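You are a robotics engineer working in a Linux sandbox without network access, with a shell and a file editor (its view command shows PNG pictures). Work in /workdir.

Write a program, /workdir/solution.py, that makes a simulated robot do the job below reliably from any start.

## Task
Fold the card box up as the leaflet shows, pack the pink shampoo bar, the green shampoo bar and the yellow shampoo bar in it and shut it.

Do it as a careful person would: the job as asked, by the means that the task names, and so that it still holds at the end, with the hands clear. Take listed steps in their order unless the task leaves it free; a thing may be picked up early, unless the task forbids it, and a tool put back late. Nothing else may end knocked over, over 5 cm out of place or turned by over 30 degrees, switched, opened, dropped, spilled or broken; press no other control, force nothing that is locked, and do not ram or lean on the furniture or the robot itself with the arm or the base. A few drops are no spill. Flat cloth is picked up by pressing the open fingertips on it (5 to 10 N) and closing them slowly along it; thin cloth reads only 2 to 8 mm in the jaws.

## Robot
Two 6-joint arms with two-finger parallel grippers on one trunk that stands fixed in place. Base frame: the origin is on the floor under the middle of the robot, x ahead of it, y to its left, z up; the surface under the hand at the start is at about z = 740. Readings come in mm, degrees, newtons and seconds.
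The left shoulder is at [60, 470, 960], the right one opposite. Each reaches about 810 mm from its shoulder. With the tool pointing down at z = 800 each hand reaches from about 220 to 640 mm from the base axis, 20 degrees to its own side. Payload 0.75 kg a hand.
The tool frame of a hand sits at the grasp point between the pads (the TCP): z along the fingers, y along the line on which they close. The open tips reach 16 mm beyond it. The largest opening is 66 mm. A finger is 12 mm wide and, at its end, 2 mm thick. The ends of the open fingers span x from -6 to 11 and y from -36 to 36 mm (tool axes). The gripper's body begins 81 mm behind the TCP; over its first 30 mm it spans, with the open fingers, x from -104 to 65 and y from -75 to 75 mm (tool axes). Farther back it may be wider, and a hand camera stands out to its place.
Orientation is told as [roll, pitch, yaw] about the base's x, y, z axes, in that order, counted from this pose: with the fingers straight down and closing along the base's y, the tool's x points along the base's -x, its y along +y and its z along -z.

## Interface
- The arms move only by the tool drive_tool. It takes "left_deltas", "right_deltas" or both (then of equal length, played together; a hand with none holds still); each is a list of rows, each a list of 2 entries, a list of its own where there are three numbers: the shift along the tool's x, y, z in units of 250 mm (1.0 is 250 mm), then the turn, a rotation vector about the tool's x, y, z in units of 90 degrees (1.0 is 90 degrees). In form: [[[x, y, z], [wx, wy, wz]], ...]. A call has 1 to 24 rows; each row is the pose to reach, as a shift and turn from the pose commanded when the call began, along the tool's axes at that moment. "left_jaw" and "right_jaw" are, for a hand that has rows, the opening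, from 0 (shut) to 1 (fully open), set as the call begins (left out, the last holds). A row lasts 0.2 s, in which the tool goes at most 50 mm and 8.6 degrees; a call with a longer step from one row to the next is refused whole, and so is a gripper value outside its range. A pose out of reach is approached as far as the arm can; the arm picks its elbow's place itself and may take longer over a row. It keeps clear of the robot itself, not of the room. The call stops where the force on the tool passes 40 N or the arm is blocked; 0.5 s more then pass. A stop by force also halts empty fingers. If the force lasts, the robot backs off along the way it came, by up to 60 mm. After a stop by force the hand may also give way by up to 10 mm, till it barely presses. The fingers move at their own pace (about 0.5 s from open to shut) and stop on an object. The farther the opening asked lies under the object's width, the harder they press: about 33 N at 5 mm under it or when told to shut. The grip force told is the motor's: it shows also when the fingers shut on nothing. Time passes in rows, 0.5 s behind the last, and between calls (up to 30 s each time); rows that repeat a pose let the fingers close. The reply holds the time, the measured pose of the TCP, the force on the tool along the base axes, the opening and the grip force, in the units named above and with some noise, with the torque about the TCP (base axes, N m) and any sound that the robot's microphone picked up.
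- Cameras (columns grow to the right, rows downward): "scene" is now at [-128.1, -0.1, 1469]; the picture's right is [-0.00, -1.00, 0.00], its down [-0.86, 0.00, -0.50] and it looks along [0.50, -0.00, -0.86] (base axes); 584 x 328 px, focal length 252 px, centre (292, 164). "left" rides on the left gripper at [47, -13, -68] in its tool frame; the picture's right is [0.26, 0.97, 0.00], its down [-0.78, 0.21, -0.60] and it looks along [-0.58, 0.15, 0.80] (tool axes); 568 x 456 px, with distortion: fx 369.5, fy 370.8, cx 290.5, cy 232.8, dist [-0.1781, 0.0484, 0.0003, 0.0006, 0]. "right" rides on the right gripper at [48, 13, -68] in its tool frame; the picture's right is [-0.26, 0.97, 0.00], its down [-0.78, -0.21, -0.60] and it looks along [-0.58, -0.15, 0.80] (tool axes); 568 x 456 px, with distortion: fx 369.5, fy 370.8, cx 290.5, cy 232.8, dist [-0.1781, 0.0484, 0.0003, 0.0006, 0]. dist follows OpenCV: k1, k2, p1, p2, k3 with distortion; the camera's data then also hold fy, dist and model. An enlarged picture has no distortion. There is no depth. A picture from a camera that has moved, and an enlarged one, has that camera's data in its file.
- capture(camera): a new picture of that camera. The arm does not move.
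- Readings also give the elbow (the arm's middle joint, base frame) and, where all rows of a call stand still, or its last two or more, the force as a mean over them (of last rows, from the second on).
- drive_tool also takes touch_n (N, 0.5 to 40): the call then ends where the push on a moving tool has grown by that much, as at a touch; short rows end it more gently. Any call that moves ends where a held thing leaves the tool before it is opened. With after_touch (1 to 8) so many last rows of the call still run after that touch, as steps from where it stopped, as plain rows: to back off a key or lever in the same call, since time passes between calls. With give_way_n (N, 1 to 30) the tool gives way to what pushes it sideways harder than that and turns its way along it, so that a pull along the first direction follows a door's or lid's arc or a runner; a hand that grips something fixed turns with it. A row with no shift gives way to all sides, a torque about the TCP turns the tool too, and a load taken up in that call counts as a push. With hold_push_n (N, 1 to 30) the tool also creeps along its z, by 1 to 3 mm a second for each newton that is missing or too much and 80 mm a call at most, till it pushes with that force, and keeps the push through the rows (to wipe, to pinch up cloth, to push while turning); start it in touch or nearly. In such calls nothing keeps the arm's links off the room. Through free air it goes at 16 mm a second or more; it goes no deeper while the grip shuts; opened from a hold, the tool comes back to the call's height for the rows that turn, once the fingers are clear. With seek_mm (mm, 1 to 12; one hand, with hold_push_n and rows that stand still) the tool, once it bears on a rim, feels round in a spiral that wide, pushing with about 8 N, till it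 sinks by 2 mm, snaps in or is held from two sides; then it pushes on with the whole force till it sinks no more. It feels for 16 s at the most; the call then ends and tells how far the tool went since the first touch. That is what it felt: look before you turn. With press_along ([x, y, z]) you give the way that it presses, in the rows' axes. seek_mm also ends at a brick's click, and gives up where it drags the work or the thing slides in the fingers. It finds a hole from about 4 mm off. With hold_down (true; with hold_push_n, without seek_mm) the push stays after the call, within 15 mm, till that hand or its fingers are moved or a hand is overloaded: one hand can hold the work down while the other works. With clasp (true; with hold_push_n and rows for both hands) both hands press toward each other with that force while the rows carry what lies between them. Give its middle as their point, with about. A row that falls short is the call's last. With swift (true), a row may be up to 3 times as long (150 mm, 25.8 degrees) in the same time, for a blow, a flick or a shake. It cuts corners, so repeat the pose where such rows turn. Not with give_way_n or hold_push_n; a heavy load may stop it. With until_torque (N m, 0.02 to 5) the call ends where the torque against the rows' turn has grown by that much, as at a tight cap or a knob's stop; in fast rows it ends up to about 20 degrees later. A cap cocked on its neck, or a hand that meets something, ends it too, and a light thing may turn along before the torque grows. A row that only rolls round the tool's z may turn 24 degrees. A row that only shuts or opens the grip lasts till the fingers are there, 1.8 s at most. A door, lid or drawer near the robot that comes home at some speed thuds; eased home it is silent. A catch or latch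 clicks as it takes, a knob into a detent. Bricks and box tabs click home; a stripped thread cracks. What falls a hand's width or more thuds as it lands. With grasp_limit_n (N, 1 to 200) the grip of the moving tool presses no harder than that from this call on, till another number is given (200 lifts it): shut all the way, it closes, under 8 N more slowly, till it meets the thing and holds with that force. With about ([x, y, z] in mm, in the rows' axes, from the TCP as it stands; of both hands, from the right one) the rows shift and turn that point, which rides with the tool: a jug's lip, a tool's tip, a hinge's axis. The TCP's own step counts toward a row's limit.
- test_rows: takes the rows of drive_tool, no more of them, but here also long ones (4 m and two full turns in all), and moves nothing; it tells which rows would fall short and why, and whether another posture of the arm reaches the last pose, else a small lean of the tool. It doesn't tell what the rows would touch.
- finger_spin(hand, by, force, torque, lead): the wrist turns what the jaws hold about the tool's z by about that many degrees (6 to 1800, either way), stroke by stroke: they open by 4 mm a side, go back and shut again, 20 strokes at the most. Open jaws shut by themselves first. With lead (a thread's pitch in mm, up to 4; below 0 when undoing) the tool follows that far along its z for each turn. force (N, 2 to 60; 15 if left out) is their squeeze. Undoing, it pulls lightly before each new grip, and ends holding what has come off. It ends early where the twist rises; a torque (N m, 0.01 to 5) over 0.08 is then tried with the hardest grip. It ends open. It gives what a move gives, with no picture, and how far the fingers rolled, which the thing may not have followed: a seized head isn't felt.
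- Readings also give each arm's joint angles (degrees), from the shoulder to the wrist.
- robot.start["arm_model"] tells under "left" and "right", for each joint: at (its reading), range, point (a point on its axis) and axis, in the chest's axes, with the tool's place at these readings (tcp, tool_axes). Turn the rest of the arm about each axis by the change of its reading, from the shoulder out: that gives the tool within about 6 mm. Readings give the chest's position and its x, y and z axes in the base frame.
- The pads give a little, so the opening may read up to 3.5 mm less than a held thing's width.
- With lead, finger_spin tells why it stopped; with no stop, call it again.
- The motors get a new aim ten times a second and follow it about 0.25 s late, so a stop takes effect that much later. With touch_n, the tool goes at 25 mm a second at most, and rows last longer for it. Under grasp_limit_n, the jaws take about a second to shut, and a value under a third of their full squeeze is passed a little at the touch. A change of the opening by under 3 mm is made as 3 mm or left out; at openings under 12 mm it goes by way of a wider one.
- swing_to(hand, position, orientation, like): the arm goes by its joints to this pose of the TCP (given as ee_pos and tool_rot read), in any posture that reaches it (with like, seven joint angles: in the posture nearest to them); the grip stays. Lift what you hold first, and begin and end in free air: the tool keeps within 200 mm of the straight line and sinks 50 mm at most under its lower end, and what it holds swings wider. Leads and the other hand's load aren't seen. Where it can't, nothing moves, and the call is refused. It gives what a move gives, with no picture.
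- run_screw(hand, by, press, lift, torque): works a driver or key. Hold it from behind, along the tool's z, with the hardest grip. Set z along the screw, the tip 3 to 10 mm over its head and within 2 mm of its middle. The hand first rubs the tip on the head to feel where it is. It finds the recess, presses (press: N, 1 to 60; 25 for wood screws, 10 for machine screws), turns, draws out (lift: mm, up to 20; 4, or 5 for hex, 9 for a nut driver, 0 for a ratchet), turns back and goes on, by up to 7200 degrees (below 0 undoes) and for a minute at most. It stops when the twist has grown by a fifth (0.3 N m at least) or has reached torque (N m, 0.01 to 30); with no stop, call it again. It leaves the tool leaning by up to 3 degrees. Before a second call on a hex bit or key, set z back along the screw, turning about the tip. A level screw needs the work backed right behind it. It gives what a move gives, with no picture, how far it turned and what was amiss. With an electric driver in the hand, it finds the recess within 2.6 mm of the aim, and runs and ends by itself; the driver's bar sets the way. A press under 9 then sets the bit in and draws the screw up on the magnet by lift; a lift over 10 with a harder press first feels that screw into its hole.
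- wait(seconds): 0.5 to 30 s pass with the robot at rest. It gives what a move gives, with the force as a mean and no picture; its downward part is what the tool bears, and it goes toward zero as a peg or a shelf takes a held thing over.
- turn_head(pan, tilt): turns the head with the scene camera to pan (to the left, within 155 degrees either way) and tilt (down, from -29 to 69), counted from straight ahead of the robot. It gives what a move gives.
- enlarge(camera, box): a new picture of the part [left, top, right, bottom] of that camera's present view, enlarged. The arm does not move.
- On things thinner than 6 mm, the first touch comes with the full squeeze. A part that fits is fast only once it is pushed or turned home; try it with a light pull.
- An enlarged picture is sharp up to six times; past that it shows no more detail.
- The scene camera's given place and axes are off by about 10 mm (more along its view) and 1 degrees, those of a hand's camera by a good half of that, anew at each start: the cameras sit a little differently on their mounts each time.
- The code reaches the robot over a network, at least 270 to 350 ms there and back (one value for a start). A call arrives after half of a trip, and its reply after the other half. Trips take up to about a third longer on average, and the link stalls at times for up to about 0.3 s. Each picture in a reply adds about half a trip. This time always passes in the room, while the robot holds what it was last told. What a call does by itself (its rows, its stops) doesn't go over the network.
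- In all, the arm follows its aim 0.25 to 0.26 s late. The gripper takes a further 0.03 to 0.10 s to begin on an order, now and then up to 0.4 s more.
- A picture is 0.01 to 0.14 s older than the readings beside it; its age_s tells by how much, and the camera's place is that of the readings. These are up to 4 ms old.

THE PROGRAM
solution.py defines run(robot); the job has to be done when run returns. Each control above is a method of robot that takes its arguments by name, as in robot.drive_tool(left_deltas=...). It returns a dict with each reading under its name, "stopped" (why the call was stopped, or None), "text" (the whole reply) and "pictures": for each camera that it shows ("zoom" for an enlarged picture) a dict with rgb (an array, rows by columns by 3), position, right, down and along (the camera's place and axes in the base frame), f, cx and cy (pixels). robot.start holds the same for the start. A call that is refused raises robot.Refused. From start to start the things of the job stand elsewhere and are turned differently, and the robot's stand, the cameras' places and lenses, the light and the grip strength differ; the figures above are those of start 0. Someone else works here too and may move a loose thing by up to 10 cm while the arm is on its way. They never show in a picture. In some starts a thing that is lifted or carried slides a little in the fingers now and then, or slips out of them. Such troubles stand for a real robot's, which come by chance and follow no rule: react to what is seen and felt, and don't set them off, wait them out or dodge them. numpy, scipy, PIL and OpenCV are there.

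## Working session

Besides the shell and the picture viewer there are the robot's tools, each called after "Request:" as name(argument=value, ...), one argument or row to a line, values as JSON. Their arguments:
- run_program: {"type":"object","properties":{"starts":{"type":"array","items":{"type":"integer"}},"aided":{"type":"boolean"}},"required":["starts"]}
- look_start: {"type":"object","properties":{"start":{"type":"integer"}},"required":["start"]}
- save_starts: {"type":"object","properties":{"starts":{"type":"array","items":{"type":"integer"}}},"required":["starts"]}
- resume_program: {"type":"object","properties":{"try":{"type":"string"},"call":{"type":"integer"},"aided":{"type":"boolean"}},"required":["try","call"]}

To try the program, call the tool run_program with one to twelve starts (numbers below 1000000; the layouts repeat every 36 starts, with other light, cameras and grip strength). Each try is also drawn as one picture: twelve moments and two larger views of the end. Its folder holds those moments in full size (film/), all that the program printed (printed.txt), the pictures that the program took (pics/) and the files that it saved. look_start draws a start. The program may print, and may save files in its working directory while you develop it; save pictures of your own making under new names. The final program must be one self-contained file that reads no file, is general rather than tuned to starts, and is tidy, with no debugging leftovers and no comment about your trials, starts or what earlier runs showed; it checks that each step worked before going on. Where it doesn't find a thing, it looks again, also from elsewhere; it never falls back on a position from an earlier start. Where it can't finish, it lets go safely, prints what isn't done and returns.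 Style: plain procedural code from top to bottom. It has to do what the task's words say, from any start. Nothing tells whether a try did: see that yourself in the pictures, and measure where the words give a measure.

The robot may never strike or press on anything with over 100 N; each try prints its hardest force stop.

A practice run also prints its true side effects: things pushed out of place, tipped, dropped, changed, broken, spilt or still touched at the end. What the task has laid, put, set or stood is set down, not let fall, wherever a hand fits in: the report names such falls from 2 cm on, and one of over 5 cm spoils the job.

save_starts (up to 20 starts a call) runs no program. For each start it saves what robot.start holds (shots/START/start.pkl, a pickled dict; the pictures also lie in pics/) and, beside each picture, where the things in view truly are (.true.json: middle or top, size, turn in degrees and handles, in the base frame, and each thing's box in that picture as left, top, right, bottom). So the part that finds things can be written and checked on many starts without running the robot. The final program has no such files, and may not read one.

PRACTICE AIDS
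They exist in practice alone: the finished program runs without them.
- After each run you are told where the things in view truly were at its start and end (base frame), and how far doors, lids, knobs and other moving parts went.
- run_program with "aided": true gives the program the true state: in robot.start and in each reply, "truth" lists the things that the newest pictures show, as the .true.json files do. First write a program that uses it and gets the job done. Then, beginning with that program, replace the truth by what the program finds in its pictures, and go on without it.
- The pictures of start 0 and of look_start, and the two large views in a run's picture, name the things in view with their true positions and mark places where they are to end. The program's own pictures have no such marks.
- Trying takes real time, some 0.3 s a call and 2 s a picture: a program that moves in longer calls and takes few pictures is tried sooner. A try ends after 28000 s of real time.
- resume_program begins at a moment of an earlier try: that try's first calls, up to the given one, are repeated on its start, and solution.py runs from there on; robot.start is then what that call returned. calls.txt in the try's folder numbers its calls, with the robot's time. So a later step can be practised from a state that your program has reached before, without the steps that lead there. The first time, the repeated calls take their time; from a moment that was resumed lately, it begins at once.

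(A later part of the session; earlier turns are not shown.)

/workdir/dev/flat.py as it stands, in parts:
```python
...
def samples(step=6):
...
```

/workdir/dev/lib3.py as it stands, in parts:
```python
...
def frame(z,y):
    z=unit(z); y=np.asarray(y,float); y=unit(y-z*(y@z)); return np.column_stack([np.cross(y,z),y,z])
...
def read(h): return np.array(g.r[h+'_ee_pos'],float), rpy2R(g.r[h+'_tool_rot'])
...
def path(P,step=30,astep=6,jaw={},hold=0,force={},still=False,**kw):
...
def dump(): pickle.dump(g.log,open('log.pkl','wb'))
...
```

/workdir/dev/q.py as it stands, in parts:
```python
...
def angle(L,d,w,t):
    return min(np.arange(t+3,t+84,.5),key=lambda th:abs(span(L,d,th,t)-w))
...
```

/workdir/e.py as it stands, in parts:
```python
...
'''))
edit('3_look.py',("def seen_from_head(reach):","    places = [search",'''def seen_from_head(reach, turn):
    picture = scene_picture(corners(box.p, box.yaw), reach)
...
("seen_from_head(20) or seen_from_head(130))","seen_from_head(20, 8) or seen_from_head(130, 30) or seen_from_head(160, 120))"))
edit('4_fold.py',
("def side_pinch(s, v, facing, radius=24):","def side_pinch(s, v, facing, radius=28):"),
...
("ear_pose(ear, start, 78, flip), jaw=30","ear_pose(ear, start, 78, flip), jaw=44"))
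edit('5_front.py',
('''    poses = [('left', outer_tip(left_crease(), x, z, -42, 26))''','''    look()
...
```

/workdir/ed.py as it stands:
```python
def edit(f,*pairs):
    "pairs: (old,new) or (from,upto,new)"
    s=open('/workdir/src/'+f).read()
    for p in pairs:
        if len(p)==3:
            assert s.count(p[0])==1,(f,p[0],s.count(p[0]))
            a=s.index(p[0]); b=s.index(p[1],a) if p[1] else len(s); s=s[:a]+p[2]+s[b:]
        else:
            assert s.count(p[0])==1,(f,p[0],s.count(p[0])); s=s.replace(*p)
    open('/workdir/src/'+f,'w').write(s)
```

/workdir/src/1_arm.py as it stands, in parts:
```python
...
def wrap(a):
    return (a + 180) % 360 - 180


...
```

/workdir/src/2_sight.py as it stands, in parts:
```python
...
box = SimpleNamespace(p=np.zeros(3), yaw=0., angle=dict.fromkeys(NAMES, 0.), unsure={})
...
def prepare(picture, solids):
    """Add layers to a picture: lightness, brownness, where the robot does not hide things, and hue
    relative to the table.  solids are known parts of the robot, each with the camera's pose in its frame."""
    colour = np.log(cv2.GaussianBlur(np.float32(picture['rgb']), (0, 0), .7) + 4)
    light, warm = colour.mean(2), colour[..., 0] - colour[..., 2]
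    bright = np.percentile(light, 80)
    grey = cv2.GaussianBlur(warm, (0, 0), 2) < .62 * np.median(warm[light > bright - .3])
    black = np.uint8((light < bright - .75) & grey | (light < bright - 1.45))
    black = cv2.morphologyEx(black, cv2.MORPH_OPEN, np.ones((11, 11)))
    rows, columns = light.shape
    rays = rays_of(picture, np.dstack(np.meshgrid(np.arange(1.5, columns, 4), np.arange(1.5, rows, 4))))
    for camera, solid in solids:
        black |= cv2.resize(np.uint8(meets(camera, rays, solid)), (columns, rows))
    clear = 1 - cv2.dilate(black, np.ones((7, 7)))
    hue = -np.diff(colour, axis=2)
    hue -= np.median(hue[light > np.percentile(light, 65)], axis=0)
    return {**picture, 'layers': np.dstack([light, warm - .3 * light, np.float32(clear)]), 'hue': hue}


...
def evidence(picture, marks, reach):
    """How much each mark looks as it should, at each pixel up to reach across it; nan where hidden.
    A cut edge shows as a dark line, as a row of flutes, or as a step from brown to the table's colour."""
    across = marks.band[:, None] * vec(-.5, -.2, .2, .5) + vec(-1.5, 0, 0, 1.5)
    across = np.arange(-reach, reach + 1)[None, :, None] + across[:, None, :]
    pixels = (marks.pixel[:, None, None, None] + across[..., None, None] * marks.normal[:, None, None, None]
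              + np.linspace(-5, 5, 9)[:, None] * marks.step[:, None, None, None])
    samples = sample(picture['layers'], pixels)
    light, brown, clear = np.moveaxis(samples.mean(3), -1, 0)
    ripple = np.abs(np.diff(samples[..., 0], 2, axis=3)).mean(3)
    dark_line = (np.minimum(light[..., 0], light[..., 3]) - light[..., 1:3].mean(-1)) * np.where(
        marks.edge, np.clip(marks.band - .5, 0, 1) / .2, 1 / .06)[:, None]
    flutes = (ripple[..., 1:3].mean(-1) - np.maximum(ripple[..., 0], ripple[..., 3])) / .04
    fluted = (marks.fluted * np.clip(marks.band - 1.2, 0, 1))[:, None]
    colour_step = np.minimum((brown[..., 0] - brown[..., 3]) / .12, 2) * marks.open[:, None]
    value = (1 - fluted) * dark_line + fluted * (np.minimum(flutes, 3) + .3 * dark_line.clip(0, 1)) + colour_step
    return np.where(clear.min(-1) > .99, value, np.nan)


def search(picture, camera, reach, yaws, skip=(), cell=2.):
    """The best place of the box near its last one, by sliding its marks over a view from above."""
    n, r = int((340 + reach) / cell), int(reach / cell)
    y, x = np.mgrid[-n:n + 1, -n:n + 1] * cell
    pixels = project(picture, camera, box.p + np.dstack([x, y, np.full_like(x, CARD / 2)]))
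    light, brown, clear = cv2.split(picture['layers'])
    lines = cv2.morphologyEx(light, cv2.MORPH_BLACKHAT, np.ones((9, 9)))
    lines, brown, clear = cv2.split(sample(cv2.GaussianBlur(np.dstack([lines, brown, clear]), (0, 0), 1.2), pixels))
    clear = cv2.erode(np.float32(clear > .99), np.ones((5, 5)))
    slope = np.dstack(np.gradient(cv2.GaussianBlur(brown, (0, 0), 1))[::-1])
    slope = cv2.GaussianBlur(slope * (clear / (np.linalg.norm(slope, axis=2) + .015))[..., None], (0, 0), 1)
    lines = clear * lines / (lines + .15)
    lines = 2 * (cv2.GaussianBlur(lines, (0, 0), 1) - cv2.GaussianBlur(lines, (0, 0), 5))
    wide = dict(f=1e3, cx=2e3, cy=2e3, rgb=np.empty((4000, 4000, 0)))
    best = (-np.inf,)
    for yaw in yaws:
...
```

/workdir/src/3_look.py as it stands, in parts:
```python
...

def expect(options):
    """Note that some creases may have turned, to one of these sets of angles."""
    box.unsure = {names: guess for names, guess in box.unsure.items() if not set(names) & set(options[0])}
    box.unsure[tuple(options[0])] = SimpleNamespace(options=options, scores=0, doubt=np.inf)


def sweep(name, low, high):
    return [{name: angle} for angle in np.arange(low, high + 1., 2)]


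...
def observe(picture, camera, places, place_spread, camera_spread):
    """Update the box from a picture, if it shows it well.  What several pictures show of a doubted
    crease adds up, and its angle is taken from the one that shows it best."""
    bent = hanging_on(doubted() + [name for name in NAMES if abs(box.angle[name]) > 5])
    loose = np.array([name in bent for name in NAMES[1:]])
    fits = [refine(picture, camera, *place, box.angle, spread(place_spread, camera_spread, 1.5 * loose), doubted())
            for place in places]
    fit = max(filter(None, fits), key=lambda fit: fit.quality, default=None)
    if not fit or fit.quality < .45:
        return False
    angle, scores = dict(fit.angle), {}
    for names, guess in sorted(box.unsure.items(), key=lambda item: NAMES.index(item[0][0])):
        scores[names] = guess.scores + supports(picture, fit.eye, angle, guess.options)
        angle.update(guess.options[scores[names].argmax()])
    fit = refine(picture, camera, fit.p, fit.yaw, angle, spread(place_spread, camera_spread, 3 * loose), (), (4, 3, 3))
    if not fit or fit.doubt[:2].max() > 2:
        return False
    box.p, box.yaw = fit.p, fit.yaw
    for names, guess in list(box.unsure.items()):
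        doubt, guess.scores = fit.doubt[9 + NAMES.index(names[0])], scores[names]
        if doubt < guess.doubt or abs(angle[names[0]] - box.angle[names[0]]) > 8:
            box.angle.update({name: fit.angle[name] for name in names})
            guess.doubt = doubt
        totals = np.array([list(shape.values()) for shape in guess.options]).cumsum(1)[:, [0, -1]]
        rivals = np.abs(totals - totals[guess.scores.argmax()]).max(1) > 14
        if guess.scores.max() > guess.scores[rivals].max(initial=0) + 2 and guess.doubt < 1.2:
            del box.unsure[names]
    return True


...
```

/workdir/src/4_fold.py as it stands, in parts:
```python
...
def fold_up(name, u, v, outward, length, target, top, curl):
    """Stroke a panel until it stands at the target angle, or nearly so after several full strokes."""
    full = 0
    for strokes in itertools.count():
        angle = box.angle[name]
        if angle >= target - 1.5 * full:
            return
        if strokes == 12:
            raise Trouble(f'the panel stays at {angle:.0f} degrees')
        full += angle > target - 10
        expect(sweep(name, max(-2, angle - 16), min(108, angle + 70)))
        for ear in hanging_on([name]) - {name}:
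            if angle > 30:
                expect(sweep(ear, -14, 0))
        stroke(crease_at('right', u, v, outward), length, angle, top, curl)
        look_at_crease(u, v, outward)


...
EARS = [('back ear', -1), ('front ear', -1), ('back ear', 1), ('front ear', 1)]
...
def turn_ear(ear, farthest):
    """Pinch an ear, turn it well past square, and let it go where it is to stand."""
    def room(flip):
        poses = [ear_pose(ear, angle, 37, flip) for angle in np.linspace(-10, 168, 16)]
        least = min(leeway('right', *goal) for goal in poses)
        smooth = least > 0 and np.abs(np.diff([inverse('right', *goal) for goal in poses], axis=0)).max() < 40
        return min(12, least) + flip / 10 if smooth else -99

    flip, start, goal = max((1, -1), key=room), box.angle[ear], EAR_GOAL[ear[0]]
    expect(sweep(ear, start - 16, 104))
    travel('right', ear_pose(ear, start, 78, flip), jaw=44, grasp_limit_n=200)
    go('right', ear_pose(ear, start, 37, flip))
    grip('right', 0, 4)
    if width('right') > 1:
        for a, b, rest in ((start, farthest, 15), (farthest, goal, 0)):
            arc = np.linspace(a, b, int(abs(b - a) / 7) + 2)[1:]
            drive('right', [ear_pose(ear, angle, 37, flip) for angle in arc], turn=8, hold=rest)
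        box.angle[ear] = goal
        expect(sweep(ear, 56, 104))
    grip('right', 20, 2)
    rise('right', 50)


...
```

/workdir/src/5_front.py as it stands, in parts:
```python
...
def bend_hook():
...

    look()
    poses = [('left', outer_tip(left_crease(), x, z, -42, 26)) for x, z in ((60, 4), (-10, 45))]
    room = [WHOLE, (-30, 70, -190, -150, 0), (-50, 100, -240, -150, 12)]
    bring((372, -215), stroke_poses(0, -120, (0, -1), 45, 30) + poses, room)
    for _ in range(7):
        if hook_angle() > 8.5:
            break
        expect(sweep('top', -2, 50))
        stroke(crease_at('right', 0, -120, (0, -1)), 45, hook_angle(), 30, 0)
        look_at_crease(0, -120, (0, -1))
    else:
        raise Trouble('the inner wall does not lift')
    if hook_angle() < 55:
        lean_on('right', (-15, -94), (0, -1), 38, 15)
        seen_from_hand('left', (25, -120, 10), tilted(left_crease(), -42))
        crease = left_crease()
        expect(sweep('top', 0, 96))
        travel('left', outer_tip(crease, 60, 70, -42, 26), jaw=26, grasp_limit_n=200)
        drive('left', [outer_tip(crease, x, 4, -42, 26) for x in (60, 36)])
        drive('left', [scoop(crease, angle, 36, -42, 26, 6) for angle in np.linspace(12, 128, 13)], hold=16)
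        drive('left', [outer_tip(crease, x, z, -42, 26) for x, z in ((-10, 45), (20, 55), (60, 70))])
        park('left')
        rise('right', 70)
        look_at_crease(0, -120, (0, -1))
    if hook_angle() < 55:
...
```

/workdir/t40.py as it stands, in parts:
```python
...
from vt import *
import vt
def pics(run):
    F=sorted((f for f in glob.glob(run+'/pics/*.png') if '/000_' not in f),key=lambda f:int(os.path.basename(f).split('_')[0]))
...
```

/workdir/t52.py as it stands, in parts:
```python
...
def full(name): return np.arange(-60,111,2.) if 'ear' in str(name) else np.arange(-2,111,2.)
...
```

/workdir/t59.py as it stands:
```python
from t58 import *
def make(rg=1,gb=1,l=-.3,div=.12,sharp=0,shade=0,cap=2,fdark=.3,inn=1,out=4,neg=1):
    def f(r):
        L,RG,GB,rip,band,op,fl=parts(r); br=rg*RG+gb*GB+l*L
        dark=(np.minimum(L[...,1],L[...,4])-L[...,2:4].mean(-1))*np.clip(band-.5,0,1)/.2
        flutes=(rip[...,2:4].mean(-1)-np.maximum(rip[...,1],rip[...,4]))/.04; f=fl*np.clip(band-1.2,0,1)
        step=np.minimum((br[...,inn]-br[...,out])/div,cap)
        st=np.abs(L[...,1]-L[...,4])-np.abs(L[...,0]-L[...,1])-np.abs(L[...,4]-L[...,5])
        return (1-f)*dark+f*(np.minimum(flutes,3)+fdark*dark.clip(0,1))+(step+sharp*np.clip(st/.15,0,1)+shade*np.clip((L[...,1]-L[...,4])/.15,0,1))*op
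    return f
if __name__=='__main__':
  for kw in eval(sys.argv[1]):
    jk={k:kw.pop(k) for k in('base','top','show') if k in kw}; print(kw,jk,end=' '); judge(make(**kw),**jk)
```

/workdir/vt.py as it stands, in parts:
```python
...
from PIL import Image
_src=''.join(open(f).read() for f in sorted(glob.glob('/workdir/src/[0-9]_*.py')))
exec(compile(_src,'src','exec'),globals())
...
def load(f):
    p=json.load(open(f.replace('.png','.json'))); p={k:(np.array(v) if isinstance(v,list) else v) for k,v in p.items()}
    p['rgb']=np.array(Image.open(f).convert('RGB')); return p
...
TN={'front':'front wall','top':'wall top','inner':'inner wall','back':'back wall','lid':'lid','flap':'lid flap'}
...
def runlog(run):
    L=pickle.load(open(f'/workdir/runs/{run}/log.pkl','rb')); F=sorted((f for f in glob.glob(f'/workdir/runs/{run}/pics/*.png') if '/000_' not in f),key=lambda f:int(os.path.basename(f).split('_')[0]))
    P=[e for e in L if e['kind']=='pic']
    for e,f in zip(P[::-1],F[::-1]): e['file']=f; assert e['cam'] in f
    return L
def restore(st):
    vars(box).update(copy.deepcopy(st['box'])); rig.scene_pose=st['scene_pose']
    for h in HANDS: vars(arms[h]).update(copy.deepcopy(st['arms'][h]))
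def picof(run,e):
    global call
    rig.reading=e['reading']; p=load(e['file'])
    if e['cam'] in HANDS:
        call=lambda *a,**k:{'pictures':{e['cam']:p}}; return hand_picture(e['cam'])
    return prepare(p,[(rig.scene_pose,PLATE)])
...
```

```bash
cd /workdir && export OMP_NUM_THREADS=1 OPENBLAS_NUM_THREADS=1; python3 t59.py "[dict(gb=g,l=l,div=d) for g,l,d in ((0,.03,.045),(0,.05,.045),(0,.05,.055),(0,.08,.04),(0,.08,.05),(0,.12,.04),(-.15,.03,.04),(-.15,.06,.04),(-.3,0,.04),(-.3,.03,.03),(-.3,.03,.04),(-.5,0,.03),(.2,.1,.05))]+[dict(gb=0,l=.05,div=.05,sharp=s,show=12) for s in (.3,.6)]+[dict(gb=0,l=.05,div=.05,base=b,top=t) for b,t in ((.4,2),(.6,1.5),(.25,1.5),(.4,1))]+[dict(gb=0,l=.06,div=.05,show=14)]"
```

```text
{'gb': 0, 'l': 0.03, 'div': 0.045} {} flap 10/19/144 side+ 4/0/114 side- 18/1/102 top 4/0/149 wing+ 0/0/107 wing- 3/0/99 | total 39 20
{'gb': 0, 'l': 0.05, 'div': 0.045} {} flap 8/13/144 side+ 4/0/114 side- 19/1/102 top 4/0/149 wing+ 0/0/107 wing- 0/0/99 | total 35 14
{'gb': 0, 'l': 0.05, 'div': 0.055} {} flap 9/15/144 side+ 3/0/114 side- 20/1/102 top 4/0/149 wing+ 0/0/107 wing- 0/0/99 | total 36 16
{'gb': 0, 'l': 0.08, 'div': 0.04} {} flap 5/5/144 side+ 4/0/114 side- 19/1/102 top 4/0/149 wing+ 0/0/107 wing- 0/0/99 | total 32 6
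{'gb': 0, 'l': 0.08, 'div': 0.05} {} flap 6/6/144 side+ 4/0/114 side- 19/1/102 top 3/0/149 wing+ 0/0/107 wing- 0/0/99 | total 32 7
{'gb': 0, 'l': 0.12, 'div': 0.04} {} flap 5/6/144 side+ 4/0/114 side- 21/1/102 top 3/0/149 wing+ 0/0/107 wing- 1/0/99 | total 34 7
{'gb': -0.15, 'l': 0.03, 'div': 0.04} {} flap 8/9/144 side+ 3/0/114 side- 19/1/102 top 4/0/149 wing+ 0/0/107 wing- 0/0/99 | total 34 10
{'gb': -0.15, 'l': 0.06, 'div': 0.04} {} flap 4/4/144 side+ 4/0/114 side- 21/1/102 top 3/0/149 wing+ 0/0/107 wing- 0/0/99 | total 32 5
{'gb': -0.3, 'l': 0, 'div': 0.04} {} flap 10/10/144 side+ 3/0/114 side- 19/1/102 top 3/0/149 wing+ 0/0/107 wing- 0/0/99 | total 35 11
{'gb': -0.3, 'l': 0.03, 'div': 0.03} {} flap 4/4/144 side+ 4/0/114 side- 20/1/102 top 3/0/149 wing+ 0/0/107 wing- 1/0/99 | total 32 5
{'gb': -0.3, 'l': 0.03, 'div': 0.04} {} flap 9/6/144 side+ 3/0/114 side- 21/1/102 top 3/0/149 wing+ 0/0/107 wing- 1/0/99 | total 37 7
{'gb': -0.5, 'l': 0, 'div': 0.03} {} flap 9/8/144 side+ 3/0/114 side- 21/0/102 top 3/0/149 wing+ 0/0/107 wing- 4/0/99 | total 40 8
{'gb': 0.2, 'l': 0.1, 'div': 0.05} {} flap 5/8/144 side+ 4/0/114 side- 19/1/102 top 4/0/149 wing+ 0/0/107 wing- 0/0/99 | total 32 9
{'gb': 0, 'l': 0.05, 'div': 0.05, 'sharp': 0.3} {'show': 12} flap 5/5/144 side+ 4/0/114 side- 18/1/102 top 4/0/149 wing+ 0/0/107 wing- 3/0/99 | total 34 6
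['093_start159:583:flap 14/23', '093_start174:103:side- 54/43', '093_start177:786:flap 10/21', '102_start190:577:flap 12/23', '110_start223:695:flap 88/59', '122_start233:560:flap 14/23']
{'gb': 0, 'l': 0.05, 'div': 0.05, 'sharp': 0.6} {'show': 12} flap 4/4/144 side+ 4/0/114 side- 16/0/102 top 4/0/149 wing+ 0/0/107 wing- 3/0/99 | total 31 4
['093_start177:786:flap 12/21', '102_start190:577:flap 12/23', '110_start223:695:flap 88/59', '122_start233:560:flap 14/23']
{'gb': 0, 'l': 0.05, 'div': 0.05} {'base': 0.4, 'top': 2} flap 12/16/144 side+ 4/0/114 side- 20/1/102 top 4/0/149 wing+ 0/0/107 wing- 0/0/99 | total 40 17
{'gb': 0, 'l': 0.05, 'div': 0.05} {'base': 0.6, 'top': 1.5} flap 9/14/144 side+ 4/0/114 side- 19/1/102 top 3/0/149 wing+ 0/0/107 wing- 0/0/99 | total 35 15
{'gb': 0, 'l': 0.05, 'div': 0.05} {'base': 0.25, 'top': 1.5} flap 9/14/144 side+ 4/0/114 side- 20/1/102 top 4/0/149 wing+ 0/0/107 wing- 0/0/99 | total 37 15
{'gb': 0, 'l': 0.05, 'div': 0.05} {'base': 0.4, 'top': 1} flap 6/9/144 side+ 3/0/114 side- 19/1/102 top 5/0/149 wing+ 0/0/107 wing- 6/0/99 | total 39 10
{'gb': 0, 'l': 0.06, 'div': 0.05} {'show': 14} flap 8/11/144 side+ 4/0/114 side- 20/1/102 top 4/0/149 wing+ 0/0/107 wing- 0/0/99 | total 36 12
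['093_start159:583:flap 14/23', '093_start163:576:flap 14/23', '093_start174:103:side- 54/43', '093_start177:786:flap 10/21', '093_start177:806:flap 30/39', '093_start178:602:flap 14/23', '102_start190:577:flap 12/23', '110_start223:655:flap 4/13', '110_start223:695:flap 88/59', '110_start228:835:flap 18/27', '122_start232:562:flap 14/23', '122_start233:560:flap 14/23']
```

```bash
cd /workdir && export OMP_NUM_THREADS=1 OPENBLAS_NUM_THREADS=1; rm /tmp/edges.pkl; python3 - <<'E'
from ed import edit
edit('2_sight.py',
('''    """Add layers to a picture: lightness, brownness, where the robot does not hide things, and hue
    relative to the table.  solids are known parts of the robot, each with the camera's pose in its frame."""''',
'''    """Add layers to a picture: lightness, a redness that shade leaves alone, where the robot does not hide
    things, and hue relative to the table.  solids are parts of the robot, each with the camera's pose in its frame."""'''),
("np.dstack([light, warm - .3 * light, np.float32(clear)]), 'hue': hue}","np.dstack([light, hue[..., 0] + .08 * light, np.float32(clear)]), 'hue': hue}"),
("or as a step from brown to the table's colour.","or as a step from the card's redness to the table's."),
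("    light, brown, clear = np.moveaxis(samples.mean(3), -1, 0)","    light, red, clear = np.moveaxis(samples.mean(3), -1, 0)"),
("np.minimum((brown[..., 0] - brown[..., 3]) / .12, 2)","np.minimum((red[..., 0] - red[..., 3]) / .045, 2)"),
("""    light, brown, clear = cv2.split(picture['layers'])
    lines = cv2.morphologyEx(light, cv2.MORPH_BLACKHAT, np.ones((9, 9)))
""","""    light, _, clear = cv2.split(picture['layers'])
    lines, brown = cv2.morphologyEx(light, cv2.MORPH_BLACKHAT, np.ones((9, 9))), picture['hue'].sum(2) - .3 * light
"""))
edit('3_look.py',
('''def expect(options):
    """Note that some creases may have turned, to one of these sets of angles."""
    box.unsure = {names: guess for names, guess in box.unsure.items() if not set(names) & set(options[0])}
    box.unsure[tuple(options[0])] = SimpleNamespace(options=options, scores=0, doubt=np.inf)


def sweep(name, low, high):
    return [{name: angle} for angle in np.arange(low, high + 1., 2)]
''','''def expect(likely, unlikely=()):
    """Note that some creases may have turned, to one of these sets of angles."""
    box.unsure = {names: guess for names, guess in box.unsure.items() if not set(names) & set(likely[0])}
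    box.unsure[tuple(likely[0])] = SimpleNamespace(options=[*likely, *unlikely], doubt=np.inf,
                                                   scores=np.repeat([0., -4.], [len(likely), len(unlikely)]))


def expect_between(name, low, high):
    """Note that a crease may have turned to any angle, most likely to one in this range."""
    options = [{name: angle} for angle in np.arange(-70. if name in EARS else -2., 111, 2)]
    likely = [shape for shape in options if low <= shape[name] <= high]
    expect(likely, [shape for shape in options if shape not in likely])
'''),
("guess.scores[rivals].max(initial=0) + 2 and","guess.scores[rivals].max(initial=-4) + 7 and"))
edit('4_fold.py',
("expect(sweep(name, max(-2, angle - 16), min(108, angle + 70)))","expect_between(name, angle - 16, angle + (70 if angle > 28 else 42))"),
("expect(sweep(ear, -14, 0))","expect_between(ear, -40, 0)"),
("expect(sweep(ear, start - 16, 104))","expect_between(ear, start - 16, 104)"),
("expect(sweep(ear, 56, 104))","expect_between(ear, 56, 104)"))
edit('5_front.py',
("expect(sweep('top', -2, 50))","expect_between('top', -2, 50)"),
("expect(sweep('top', 0, 96))","expect_between('top', 0, 96)"))
E
cat > t60.py <<'E'
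"chained replay of all looks with the present source; t60.py TAG RUN..."
from vt import *
import multiprocessing as mp
def convert():
    for names,g in list(box.unsure.items()):
        if not np.isscalar(g.scores): continue
        if len(names)==1 and 'expect_between' in globals() and not (names[0]=='flap' and box.angle['wing',1]>60 and g.options[0]['flap']>40):
            n=names[0]; lo,hi=g.options[0][n],g.options[-1][n]; b=box.angle[n]
            if 'ear' in str(n): lo=-40 if hi==0 else lo
            elif n!='top': hi=b+(70 if b>28 else 42)
            expect_between(n,lo,hi)
        elif names==('back','lid','flap') and g.options[0]['back']==0 and 'BACK_OPTIONS' in globals(): expect(*BACK_OPTIONS)
        else: expect(g.options)
def work(run):
    global refine
    out=[]
    try: L=runlog(run)
    except Exception as x: return out
    P=[e for e in L if e['kind']=='pic' and 'observe' in e and 'file' in e]; mine=None; prev=-99
    for i,e in enumerate(P):
        if run=='122_start237' and e['n']>400 or run=='122_start241' and e['n']>320: break
        chained=e['cam']=='right' and e['n']-prev<=3 and mine; prev=e['n']
        restore(e['state'])
        if chained: vars(box).update(mine)
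        else: convert()
        before=dict(box.unsure); q=picof(run,e); fits=[]; r=refine
        def refine(*a,**k):
            f=r(*a,**k); fits.append(f); return f
        try: ok=observe(q,*e['observe'])
        finally: refine=r
        mine=copy.deepcopy(vars(box)); b=e['T'].get('card box')
        def truth(name):
            for f in P[i:i+4]:
                if TN[name] in f['fresh'] and f['n']-e['n']<6: return f['T'][TN[name]]['now']
            return np.nan
        m={}
        for names,g in before.items():
            if np.isscalar(g.scores): continue
            tot=np.array([list(s.values()) for s in g.options]).cumsum(1)[:,[0,-1]]; riv=np.abs(tot-tot[g.scores.argmax()]).max(1)>14
            m[names]=dict(margin=g.scores.max()-g.scores[riv].max(initial=-4),doubt=g.doubt,est=[box.angle[n] for n in names],true=[truth(n) for n in names],open=names in box.unsure)
        out.append(dict(run=run,n=e['n'],cam=e['cam'],ok=ok,chained=bool(chained),needed=bool(before),q=[f.quality for f in fits if f],groups=m,
            err=np.r_[(box.p-b['centre'])[:2],wrap(box.yaw-b['yaw'])] if b and 'card box' in e['fresh'] else np.full(3,np.nan)))
    return out
if __name__=='__main__':
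    runs=[os.path.basename(d) for p in sys.argv[2:] for d in sorted(glob.glob(f'runs/{p}*')) if os.path.exists(d+'/log.pkl')]
    with mp.Pool(2) as p: R=sum(p.map(work,runs,1),[])
    pickle.dump(R,open(f'/tmp/replay_{sys.argv[1]}.pkl','wb')); print(len(R))
E
time python3 t60.py new 102 122
```

```text
1617
real	4m27.410s
user	8m39.847s
sys	0m2.187s
```

```bash
cd /workdir && export OMP_NUM_THREADS=1 OPENBLAS_NUM_THREADS=1; sed -i "s#glob.glob('/workdir/src/\[0-9\]_\*.py')#glob.glob(os.environ.get('SRC','/workdir/src')+'/[0-9]_*.py')#" vt.py; time SRC=/workdir/bak/src_121 python3 t60.py old 102 122; cat > t61.py <<'E'
import pickle,sys,numpy as np,collections
np.set_printoptions(precision=2,suppress=True,linewidth=200)
def kind(n): return n if isinstance(n,str) else n[0]+('+' if n[1]>0 else '-')
for tag in sys.argv[1:]:
    R=pickle.load(open(f'/tmp/replay_{tag}.pkl','rb')); print('=====',tag)
    for cam in('zoom','right','left'):
        X=[r for r in R if r['cam']==cam]; ok=[r for r in X if r['ok']]
        med={run:np.nanmedian([r['err'] for r in R if r['run']==run and r['ok'] and r['cam']=='zoom'],axis=0) for run in {r['run'] for r in R}}
        e=np.abs([r['err']-med[r['run']] for r in ok])
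        print(cam,len(X),'fail',len(X)-len(ok),'q',np.percentile([r['q'][-1] for r in ok],[1,10,50,90]),'err50',np.nanpercentile(e,50,axis=0),'err99',np.nanpercentile(e,99,axis=0))
    print('fails',[(r['run'],r['n'],r['cam']) for r in R if not r['ok']])
    n=collections.Counter(); opn=collections.Counter(); bad=collections.Counter(); end=collections.Counter(); L=[]
    for i,r in enumerate(R):
        last=i+1==len(R) or not R[i+1]['chained']
        for names,g in r['groups'].items():
            k=kind(names[0])+('*' if len(names)>1 else ''); e=np.nan_to_num(np.abs(np.array(g['est'])-g['true']))
            if k=='front*': e=e[:1]
            if not r['chained']: n[k]+=1; opn[k]+=g['open']
            if e.max()>10 and (not g['open'] or last):
                (end if g['open'] else bad)[k]+=1
                L.append('%s:%d%s %s %s/%s m%.0f%s'%(r['run'].replace('_start','_'),r['n'],r['cam'][0],k,np.int32(g['est']),np.int32(np.nan_to_num(g['true'])),g['margin'],'?'*g['open']))
    print(' | '.join('%s n%d open%d wrong%d unsettled-wrong%d'%(k,n[k],opn[k],bad[k],end[k]) for k in sorted(n)))
    if tag!='old': print('\n'.join(L))
E
python3 t61.py old new
```

```text
1617
===== old
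real	3m33.413s
user	6m58.639s
sys	0m1.578s
Traceback (most recent call last):
  File "/workdir/t61.py", line 10, in <module>
    print(cam,len(X),'fail',len(X)-len(ok),'q',np.percentile([r['q'][-1] for r in ok],[1,10,50,90]),'err50',np.nanpercentile(e,50,axis=0),'err99',np.nanpercentile(e,99,axis=0))
                                                              ~~~~~~^^^^
IndexError: list index out of range
```

```bash
cd /workdir && sed -i "s/\[r\['q'\]\[-1\] for r in ok\]/[(r['q'] or [0])[-1] for r in ok]/" t61.py && python3 - <<'E'
s=open('t60.py').read()
s=s.replace("    global refine\n","    import vt\n").replace("r=refine\n        def refine(*a,**k):\n            f=r(*a,**k); fits.append(f); return f\n","r=vt.refine\n        def mine_refine(*a,**k):\n            f=r(*a,**k); fits.append(f); return f\n        vt.refine=mine_refine\n").replace("finally: refine=r","finally: vt.refine=r")
open('t60.py','w').write(s)
E
python3 t61.py old new
```

```text
===== old
zoom 1160 fail 12 q [0. 0. 0. 0.] err50 [0.63 0.48 0.2 ] err99 [2.32 1.68 0.72]
right 366 fail 0 q [0. 0. 0. 0.] err50 [0.99 0.65 0.31] err99 [3.58 2.69 1.08]
left 91 fail 0 q [0. 0. 0. 0.] err50 [1.16 1.39 0.26] err99 [2.95 4.22 0.98]
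fails [('102_start196', 783, 'zoom'), ('102_start196', 784, 'zoom'), ('102_start196', 785, 'zoom'), ('102_start196', 789, 'zoom'), ('102_start196', 790, 'zoom'), ('102_start196', 791, 'zoom'), ('102_start196', 797, 'zoom'), ('102_start196', 798, 'zoom'), ('102_start196', 799, 'zoom'), ('122_start235', 81, 'zoom'), ('122_start242', 732, 'zoom'), ('122_start243', 716, 'zoom')]
back ear+ n70 open1 wrong1 unsettled-wrong0 | back ear- n73 open16 wrong0 unsettled-wrong0 | back* n26 open2 wrong3 unsettled-wrong1 | flap n74 open39 wrong6 unsettled-wrong13 | front ear+ n73 open4 wrong3 unsettled-wrong2 | front ear- n73 open12 wrong0 unsettled-wrong8 | front* n22 open0 wrong0 unsettled-wrong0 | side+ n103 open3 wrong9 unsettled-wrong0 | side- n105 open30 wrong13 unsettled-wrong0 | top n86 open86 wrong0 unsettled-wrong0 | wing+ n91 open0 wrong28 unsettled-wrong0 | wing- n77 open30 wrong0 unsettled-wrong0
===== new
zoom 1160 fail 12 q [0. 0. 0. 0.] err50 [0.55 0.47 0.19] err99 [2.32 1.45 0.71]
right 366 fail 0 q [0. 0. 0. 0.] err50 [0.89 0.66 0.27] err99 [3.53 2.1  0.95]
left 91 fail 0 q [0. 0. 0. 0.] err50 [0.83 1.25 0.25] err99 [2.63 4.22 0.9 ]
fails [('102_start196', 783, 'zoom'), ('102_start196', 784, 'zoom'), ('102_start196', 785, 'zoom'), ('102_start196', 789, 'zoom'), ('102_start196', 790, 'zoom'), ('102_start196', 791, 'zoom'), ('102_start196', 797, 'zoom'), ('102_start196', 798, 'zoom'), ('102_start196', 799, 'zoom'), ('122_start235', 81, 'zoom'), ('122_start242', 732, 'zoom'), ('122_start243', 716, 'zoom')]
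back ear+ n70 open1 wrong0 unsettled-wrong0 | back ear- n73 open16 wrong0 unsettled-wrong0 | back* n37 open14 wrong1 unsettled-wrong12 | flap n74 open24 wrong0 unsettled-wrong0 | front ear+ n73 open3 wrong0 unsettled-wrong0 | front ear- n73 open10 wrong0 unsettled-wrong0 | front* n22 open0 wrong0 unsettled-wrong0 | side+ n103 open3 wrong0 unsettled-wrong0 | side- n105 open37 wrong0 unsettled-wrong0 | top n86 open86 wrong0 unsettled-wrong0 | wing+ n91 open0 wrong0 unsettled-wrong0 | wing- n77 open30 wrong0 unsettled-wrong0
102_196:783z back* [87 94 85]/[-1 25  0] m0?
102_196:784z back* [87 94 85]/[-1 25  0] m0?
102_196:785z back* [87 94 85]/[-1 25  0] m0?
102_196:789z back* [87 94 85]/[-1 25  0] m0?
102_196:790z back* [87 94 85]/[-1 25  0] m0?
102_196:791z back* [87 94 85]/[-1 25  0] m0?
102_196:797z back* [87 94 85]/[-1 25  0] m0?
102_196:798z back* [87 94 85]/[-1 25  0] m0?
102_196:799z back* [87 94 85]/[-1 25  0] m0?
122_242:704z back* [18 24 54]/[34  0 71] m6?
122_242:732z back* [15 29 49]/[29  0 71] m0?
122_242:735r back* [29  0 50]/[29  0 71] m22
122_243:716z back* [16 27 50]/[34  0 68] m0?
```

```bash
cd /workdir && export OMP_NUM_THREADS=1 OPENBLAS_NUM_THREADS=1; python3 mv.py 122_start243 663 706 B L P box | cut -c1-150; python3 - <<'E'
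import pickle,glob,numpy as np
for f in sorted(glob.glob('runs/1[02]2_*/log.pkl')+glob.glob('runs/093_*/log.pkl')):
    L=pickle.load(open(f,'rb')); e=[e for e in L if e['kind']=='step' and e['k']==10]
    if e: T=e[0]['T']; print([round(T[n]['now']) for n in('back wall','lid','lid flap')],end=' ')
E
```

```text
664 l pin_front:1496   tip   -2  -65 112.0 err  -2   0 -1.3 w  9.4 f  0 B -0 L -0 P nan box -0 -1 0 t0
665 l pin_front:1498   tip   -3  -50  53.3 err  -3  -0 -1.2 w  9.4 f  0 B -0 L -0 P nan box -0 -1 0 t0
666 l pin_front:1499   tip   -4  -50  48.9 err  -4  -1  1.5 w  8.4 f  0 B -0 L -0 P nan box -0 -1 0 t0
667 r raise_back_:1565 tip    1  288  69.9 err   1   1 -2.6 w 33.9 f  0 B nan L -0 P 62 box -0 -1 0 t0
668 r raise_back_:1566 tip    2  262  19.2 err   2   2 -1.8 w 33.9 f  0 B nan L -0 P 62 box -0 -1 0 t0
669 r raise_back_:1567 tip    1  259  19.9 err   1  -1 -1.2 w  1.8 f 33 B nan L -0 P 62 box -0 -1 0 t0
670 r raise_back_:1570 tip    0  238  20.3 err   0  -0  0.2 w  1.8 f 33 B nan L 1 P 121 box -0 -2 0 t0
671 r raise_back_:1571 tip   -0  249  24.4 err   0  -1  0.9 w  1.8 f 33 B nan L 1 P 89 box -0 -2 0 t0
673 r raise_back_:1572 tip   -0  129 181.4 err  -0  -0  1.1 w  1.8 f 33 B nan L 12 P 65 box -0 -2 1 t1
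674 r raise_back_:1573 tip   -0  213 123.7 err  -0  -2  1.0 w  1.8 f 32 B nan L 3 P 66 box -0 -2 0 t1
675 r raise_back_:1574 tip   -0  213 123.6 err  -0  -2  0.9 w 65.8 f  0 B nan L -0 P 66 box -0 -2 0 t0
676 r raise_back_:1575 tip   -0  212 171.2 err   0  -1  2.5 w 65.8 f  0 B nan L -0 P 66 box -0 -2 0 t0
677 r raise_back_:1577 tip    0  135 160.8 err   0   0  2.9 w 65.8 f  0 B nan L 7 P 66 box -0 -2 0 t1
678 r raise_back_:1579 tip   -0   18 180.2 err  -0  -0 -0.8 w 65.8 f  0 B nan L 12 P 66 box -0 -2 0 t1
679 r raise_back_:1580 tip   -3  258 162.0 err  -3   1  1.1 w 65.8 f  0 B nan L -1 P 63 box -0 -2 0 t0
680 l raise_back_:1581 tip   -3  -50  55.2 err   1   1 -0.8 w  9.4 f  0 B nan L -1 P 63 box 1 -3 0 t0
681 l unpin_front:1516 tip   -1 -145  97.8 err  -1  -0 -0.3 w  9.4 f  0 B nan L -1 P 63 box 1 -3 0 t0
682 l raise_back_:1583 tip  -13 -137 212.6 err  -1  -2  0.1 w  9.4 f  0 B 37 L -1 P 63 box 1 -3 0 t0
683 l raise_back_:1583 tip   33 -526 275.0 err   1   1  1.0 w 66.1 f  0 B 37 L -1 P 63 box 1 -3 0 t0
684 r look:928         tip   12  414 276.9 err  -0   1  2.9 w 65.8 f  0 B 37 L -1 P 63 box 1 -3 0 t0
689 l look_from:904    tip  109 -105 147.7 err  -1  -1 -1.1 w 66.1 f  0 B 37 L nan P 63 box 1 1 -0 t0
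691 l pin_front:1496   tip   -1  -65 113.6 err  -1  -0  0.3 w  9.4 f  0 B 37 L -1 P nan box -0 -2 0 t0
692 l pin_front:1498   tip   -2  -50  54.9 err  -2  -0  0.5 w  9.4 f  0 B 37 L -1 P nan box -0 -2 0 t0
693 l pin_front:1499   tip   -3  -50  48.2 err  -2  -0  0.7 w  8.8 f  0 B 37 L -1 P nan box -0 -2 0 t0
694 r raise_back_:1565 tip    0  207 184.5 err  -0   2 -1.6 w 33.6 f  0 B nan L -1 P 63 box -0 -2 0 t0
695 r raise_back_:1566 tip   -0  210 126.2 err  -0   1 -2.1 w 33.6 f  0 B nan L -1 P 63 box -0 -2 0 t0
696 r raise_back_:1567 tip   -1  211 124.1 err  -1   2 -4.2 w  1.8 f 32 B nan L -1 P 59 box -0 -2 0 t0
697 r raise_back_:1570 tip   -1  227  68.1 err  -1  -1 -0.2 w  1.8 f 32 B nan L -2 P 116 box -0 -2 0 t0
698 r raise_back_:1571 tip    0  234  73.2 err   0  -2 -0.1 w  1.8 f 33 B nan L -2 P 89 box -0 -2 0 t0
700 r raise_back_:1572 tip   -0  128 180.8 err  -0  -1  0.5 w  1.8 f 33 B nan L 3 P 66 box -0 -2 0 t1
701 r raise_back_:1573 tip    1  212 123.2 err   1  -3  0.5 w  1.8 f 33 B nan L 0 P 65 box 1 -2 0 t1
702 r raise_back_:1574 tip    1  212 122.8 err   1  -2  0.1 w 66.1 f  0 B nan L 0 P 65 box 1 -2 0 t0
703 r raise_back_:1575 tip    1  212 168.3 err  -0  -0  0.5 w 66.1 f  0 B nan L 0 P 65 box 1 -2 0 t0
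704 r raise_back_:1577 tip    0  133 161.6 err   0  -2  3.7 w 66.1 f  0 B 36 L nan P 68 box 1 -55 0 t0
705 r let_go:2010      tip   -0  133 163.5 err  -0   0  1.9 w 66.1 f  0 B 36 L nan P 68 box 1 -55 0 t0
706 r let_go:2011      tip   -1  157 189.1 err  -1   0  1.6 w 66.1 f  0 B 36 L nan P 68 box 1 -55 0 t0
[39, -1, 61] [37, -1, 61] [38, -1, 63] [38, -1, 62] [38, -1, 60] [38, -1, 63] [38, -1, 64] [38, -1, 61] [38, -1, 61] [38, -1, 62] [37, -1, 64] [39, -1, 62] [37, -1, 64] [38, -1, 64] [38, -1, 62] [39, -1, 63] [39, -1, 63] [38, -1, 60] [38, -1, 66] [38, -1, 60] [38, -1, 61] [37, -1, 64] [38, -1, 61] [38, -1, 61] [38, -1, 63] [37, -1, 63] [38, -1, 63] [38, -1, 61] [36, 1, 62] [38, 0, 64] [37, -1, 62] [38, -1, 61] [38, 0, 62] [38, -1, 62] [34, 0, 68] 
```

```bash
cd /workdir && python3 - <<'E'
import pickle,glob,numpy as np
n=0
for f in sorted(glob.glob('runs/*/log.pkl')):
    k=int(f.split('/')[1][:3])
    if k<60: continue
    L=pickle.load(open(f,'rb')); M=[e for e in L if e['kind']=='move' and e['who'].startswith('raise_back') and e['hand']=='right']
    i=next((i for i,e in enumerate(M) if e['w']>60 and i>3),None)
    if i is None: continue
    s=[[e['now'].get(n) for n in('back wall','lid','lid flap')] for e in M[i-2:i+3]]
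    if any(x[0] is not None for x in s[2:4]): print(f.split('/')[1],s); n+=1
    if n>12: break
print(n)
E
```

```text
--
52-run 074: shallow ear pinch (TCP z=37, rho 38) cmd 163 -> 160 -> rest 92
53:run 075: lid closes to 92 (left presses front wall top lean 40; right pinch-lifts flap to 42 then outer tip arcs) but NO LATCH: springs to back 62/lid 60 w/ wings 88/97, flap 97. plan U: springy flap (rest ~58), left pins front top w/ lower tip (w10, lean 4
54-run 076: flap tuck (e32) works, lid 89. pressing lid with 12N ff (18 read) shut tips at 46deg PIERCED lid -> box stuck on finger. keep <=8N on lid
55-run 077: a crease once bent to 165 keeps memory (reopened 73, tucked -> 91.5): test needs FRESH flap
56-run 078: R1 pops on short panels at lim 9 (rest 11-13, next round recovers). packing works (lim 15, lean about closing axis); q2<=70 limits reach
--
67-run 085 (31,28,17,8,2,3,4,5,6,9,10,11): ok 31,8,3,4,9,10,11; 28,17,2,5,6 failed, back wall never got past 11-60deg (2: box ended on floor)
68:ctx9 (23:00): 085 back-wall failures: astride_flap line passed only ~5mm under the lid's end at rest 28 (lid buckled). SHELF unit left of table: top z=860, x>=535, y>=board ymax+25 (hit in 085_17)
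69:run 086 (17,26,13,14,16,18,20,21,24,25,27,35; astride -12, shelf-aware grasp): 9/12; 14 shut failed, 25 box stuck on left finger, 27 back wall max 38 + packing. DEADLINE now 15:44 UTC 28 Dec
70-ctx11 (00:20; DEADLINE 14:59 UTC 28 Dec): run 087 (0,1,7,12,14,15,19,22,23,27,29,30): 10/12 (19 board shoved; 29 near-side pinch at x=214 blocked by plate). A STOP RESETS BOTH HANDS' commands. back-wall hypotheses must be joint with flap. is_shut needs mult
71-
72-## after 091Traceback (most recent call last):
  File "<stdin>", line 6, in <module>
KeyError: 'kind'
```

```bash
cd /workdir && python3 - <<'E'
import pickle,glob,numpy as np
n=0
for f in sorted(glob.glob('runs/*/log.pkl')):
    k=int(f.split('/')[1][:3])
    if k<85: continue
    L=pickle.load(open(f,'rb')); M=[e for e in L if e.get('kind')=='move' and e.get('who','').startswith('raise_back') and e['hand']=='right']
    i=next((i for i,e in enumerate(M) if e['w']>60 and i>3),None)
    if i is None: continue
    s=[[e['now'].get(n) for n in('back wall','lid','lid flap')] for e in M[i-2:i+3]]
    if any(x[0] is not None for x in s[2:4]): print(f.split('/')[1],s); n+=1
    if n>12: break
print(n)
for f in sorted(glob.glob('runs/122_*/log.pkl')):
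    L=pickle.load(open(f,'rb')); M=[e for e in L if e.get('kind')=='move' and e.get('who','').startswith('bring_lid')]
    if M: print(f[5:17],[[e['now'].get(n) for n in('back wall','lid','lid flap')]+[np.round(e['box']['centre'][1]-M[0]['box']['centre'][1])] for e in M[:4]])
E
```

```text
110_start223 [[0.0, -0.0, None], [0.0, None, 47.0], [0.0, None, 47.0], [0.0, None, 47.0], [0.0, -0.0, None]]
1
122_start232 [[None, -0.7, 63.2, np.float64(0.0)], [None, 2.0, 63.2, np.float64(0.0)], [None, 8.7, 63.2, np.float64(0.0)], [None, 38.8, 63.2, np.float64(0.0)]]
122_start233 [[None, -0.9, 63.0, np.float64(0.0)], [None, 2.1, 63.0, np.float64(0.0)], [None, 9.2, 63.0, np.float64(0.0)], [None, 39.8, 63.0, np.float64(0.0)]]
122_start234 [[None, -0.7, 63.3, np.float64(0.0)], [None, 2.0, 63.3, np.float64(0.0)], [None, 9.3, 63.3, np.float64(0.0)], [None, 41.0, 63.3, np.float64(0.0)]]
122_start235 [[None, -0.8, 61.1, np.float64(0.0)], [None, 2.0, 61.1, np.float64(0.0)], [None, 9.6, 61.1, np.float64(0.0)], [None, 39.8, 61.1, np.float64(0.0)]]
122_start236 [[None, 1.3, 61.5, np.float64(0.0)], [None, 4.2, 61.5, np.float64(0.0)], [None, 9.7, 61.5, np.float64(0.0)], [None, 41.6, 61.5, np.float64(0.0)]]
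122_start238 [[None, -0.5, 63.7, np.float64(0.0)], [None, 2.2, 63.7, np.float64(0.0)], [None, 9.9, 63.7, np.float64(0.0)], [None, 40.9, 63.7, np.float64(0.0)]]
122_start239 [[None, -0.8, 62.0, np.float64(0.0)], [None, 1.9, 62.0, np.float64(0.0)], [None, 8.8, 62.0, np.float64(0.0)], [None, 38.1, 62.0, np.float64(0.0)]]
122_start240 [[None, -0.8, 61.3, np.float64(0.0)], [None, 2.0, 61.3, np.float64(0.0)], [None, 8.9, 61.3, np.float64(0.0)], [None, 39.8, 61.3, np.float64(0.0)]]
122_start241 [[None, -0.5, 61.7, np.float64(0.0)], [None, 2.0, 61.7, np.float64(0.0)], [None, 8.8, 61.7, np.float64(0.0)], [None, 39.5, 61.7, np.float64(0.0)]]
122_start242 [[None, -0.8, 62.0, np.float64(0.0)], [None, 2.0, 62.1, np.float64(0.0)], [None, 9.7, 62.1, np.float64(0.0)], [None, 40.4, 62.1, np.float64(0.0)]]
```

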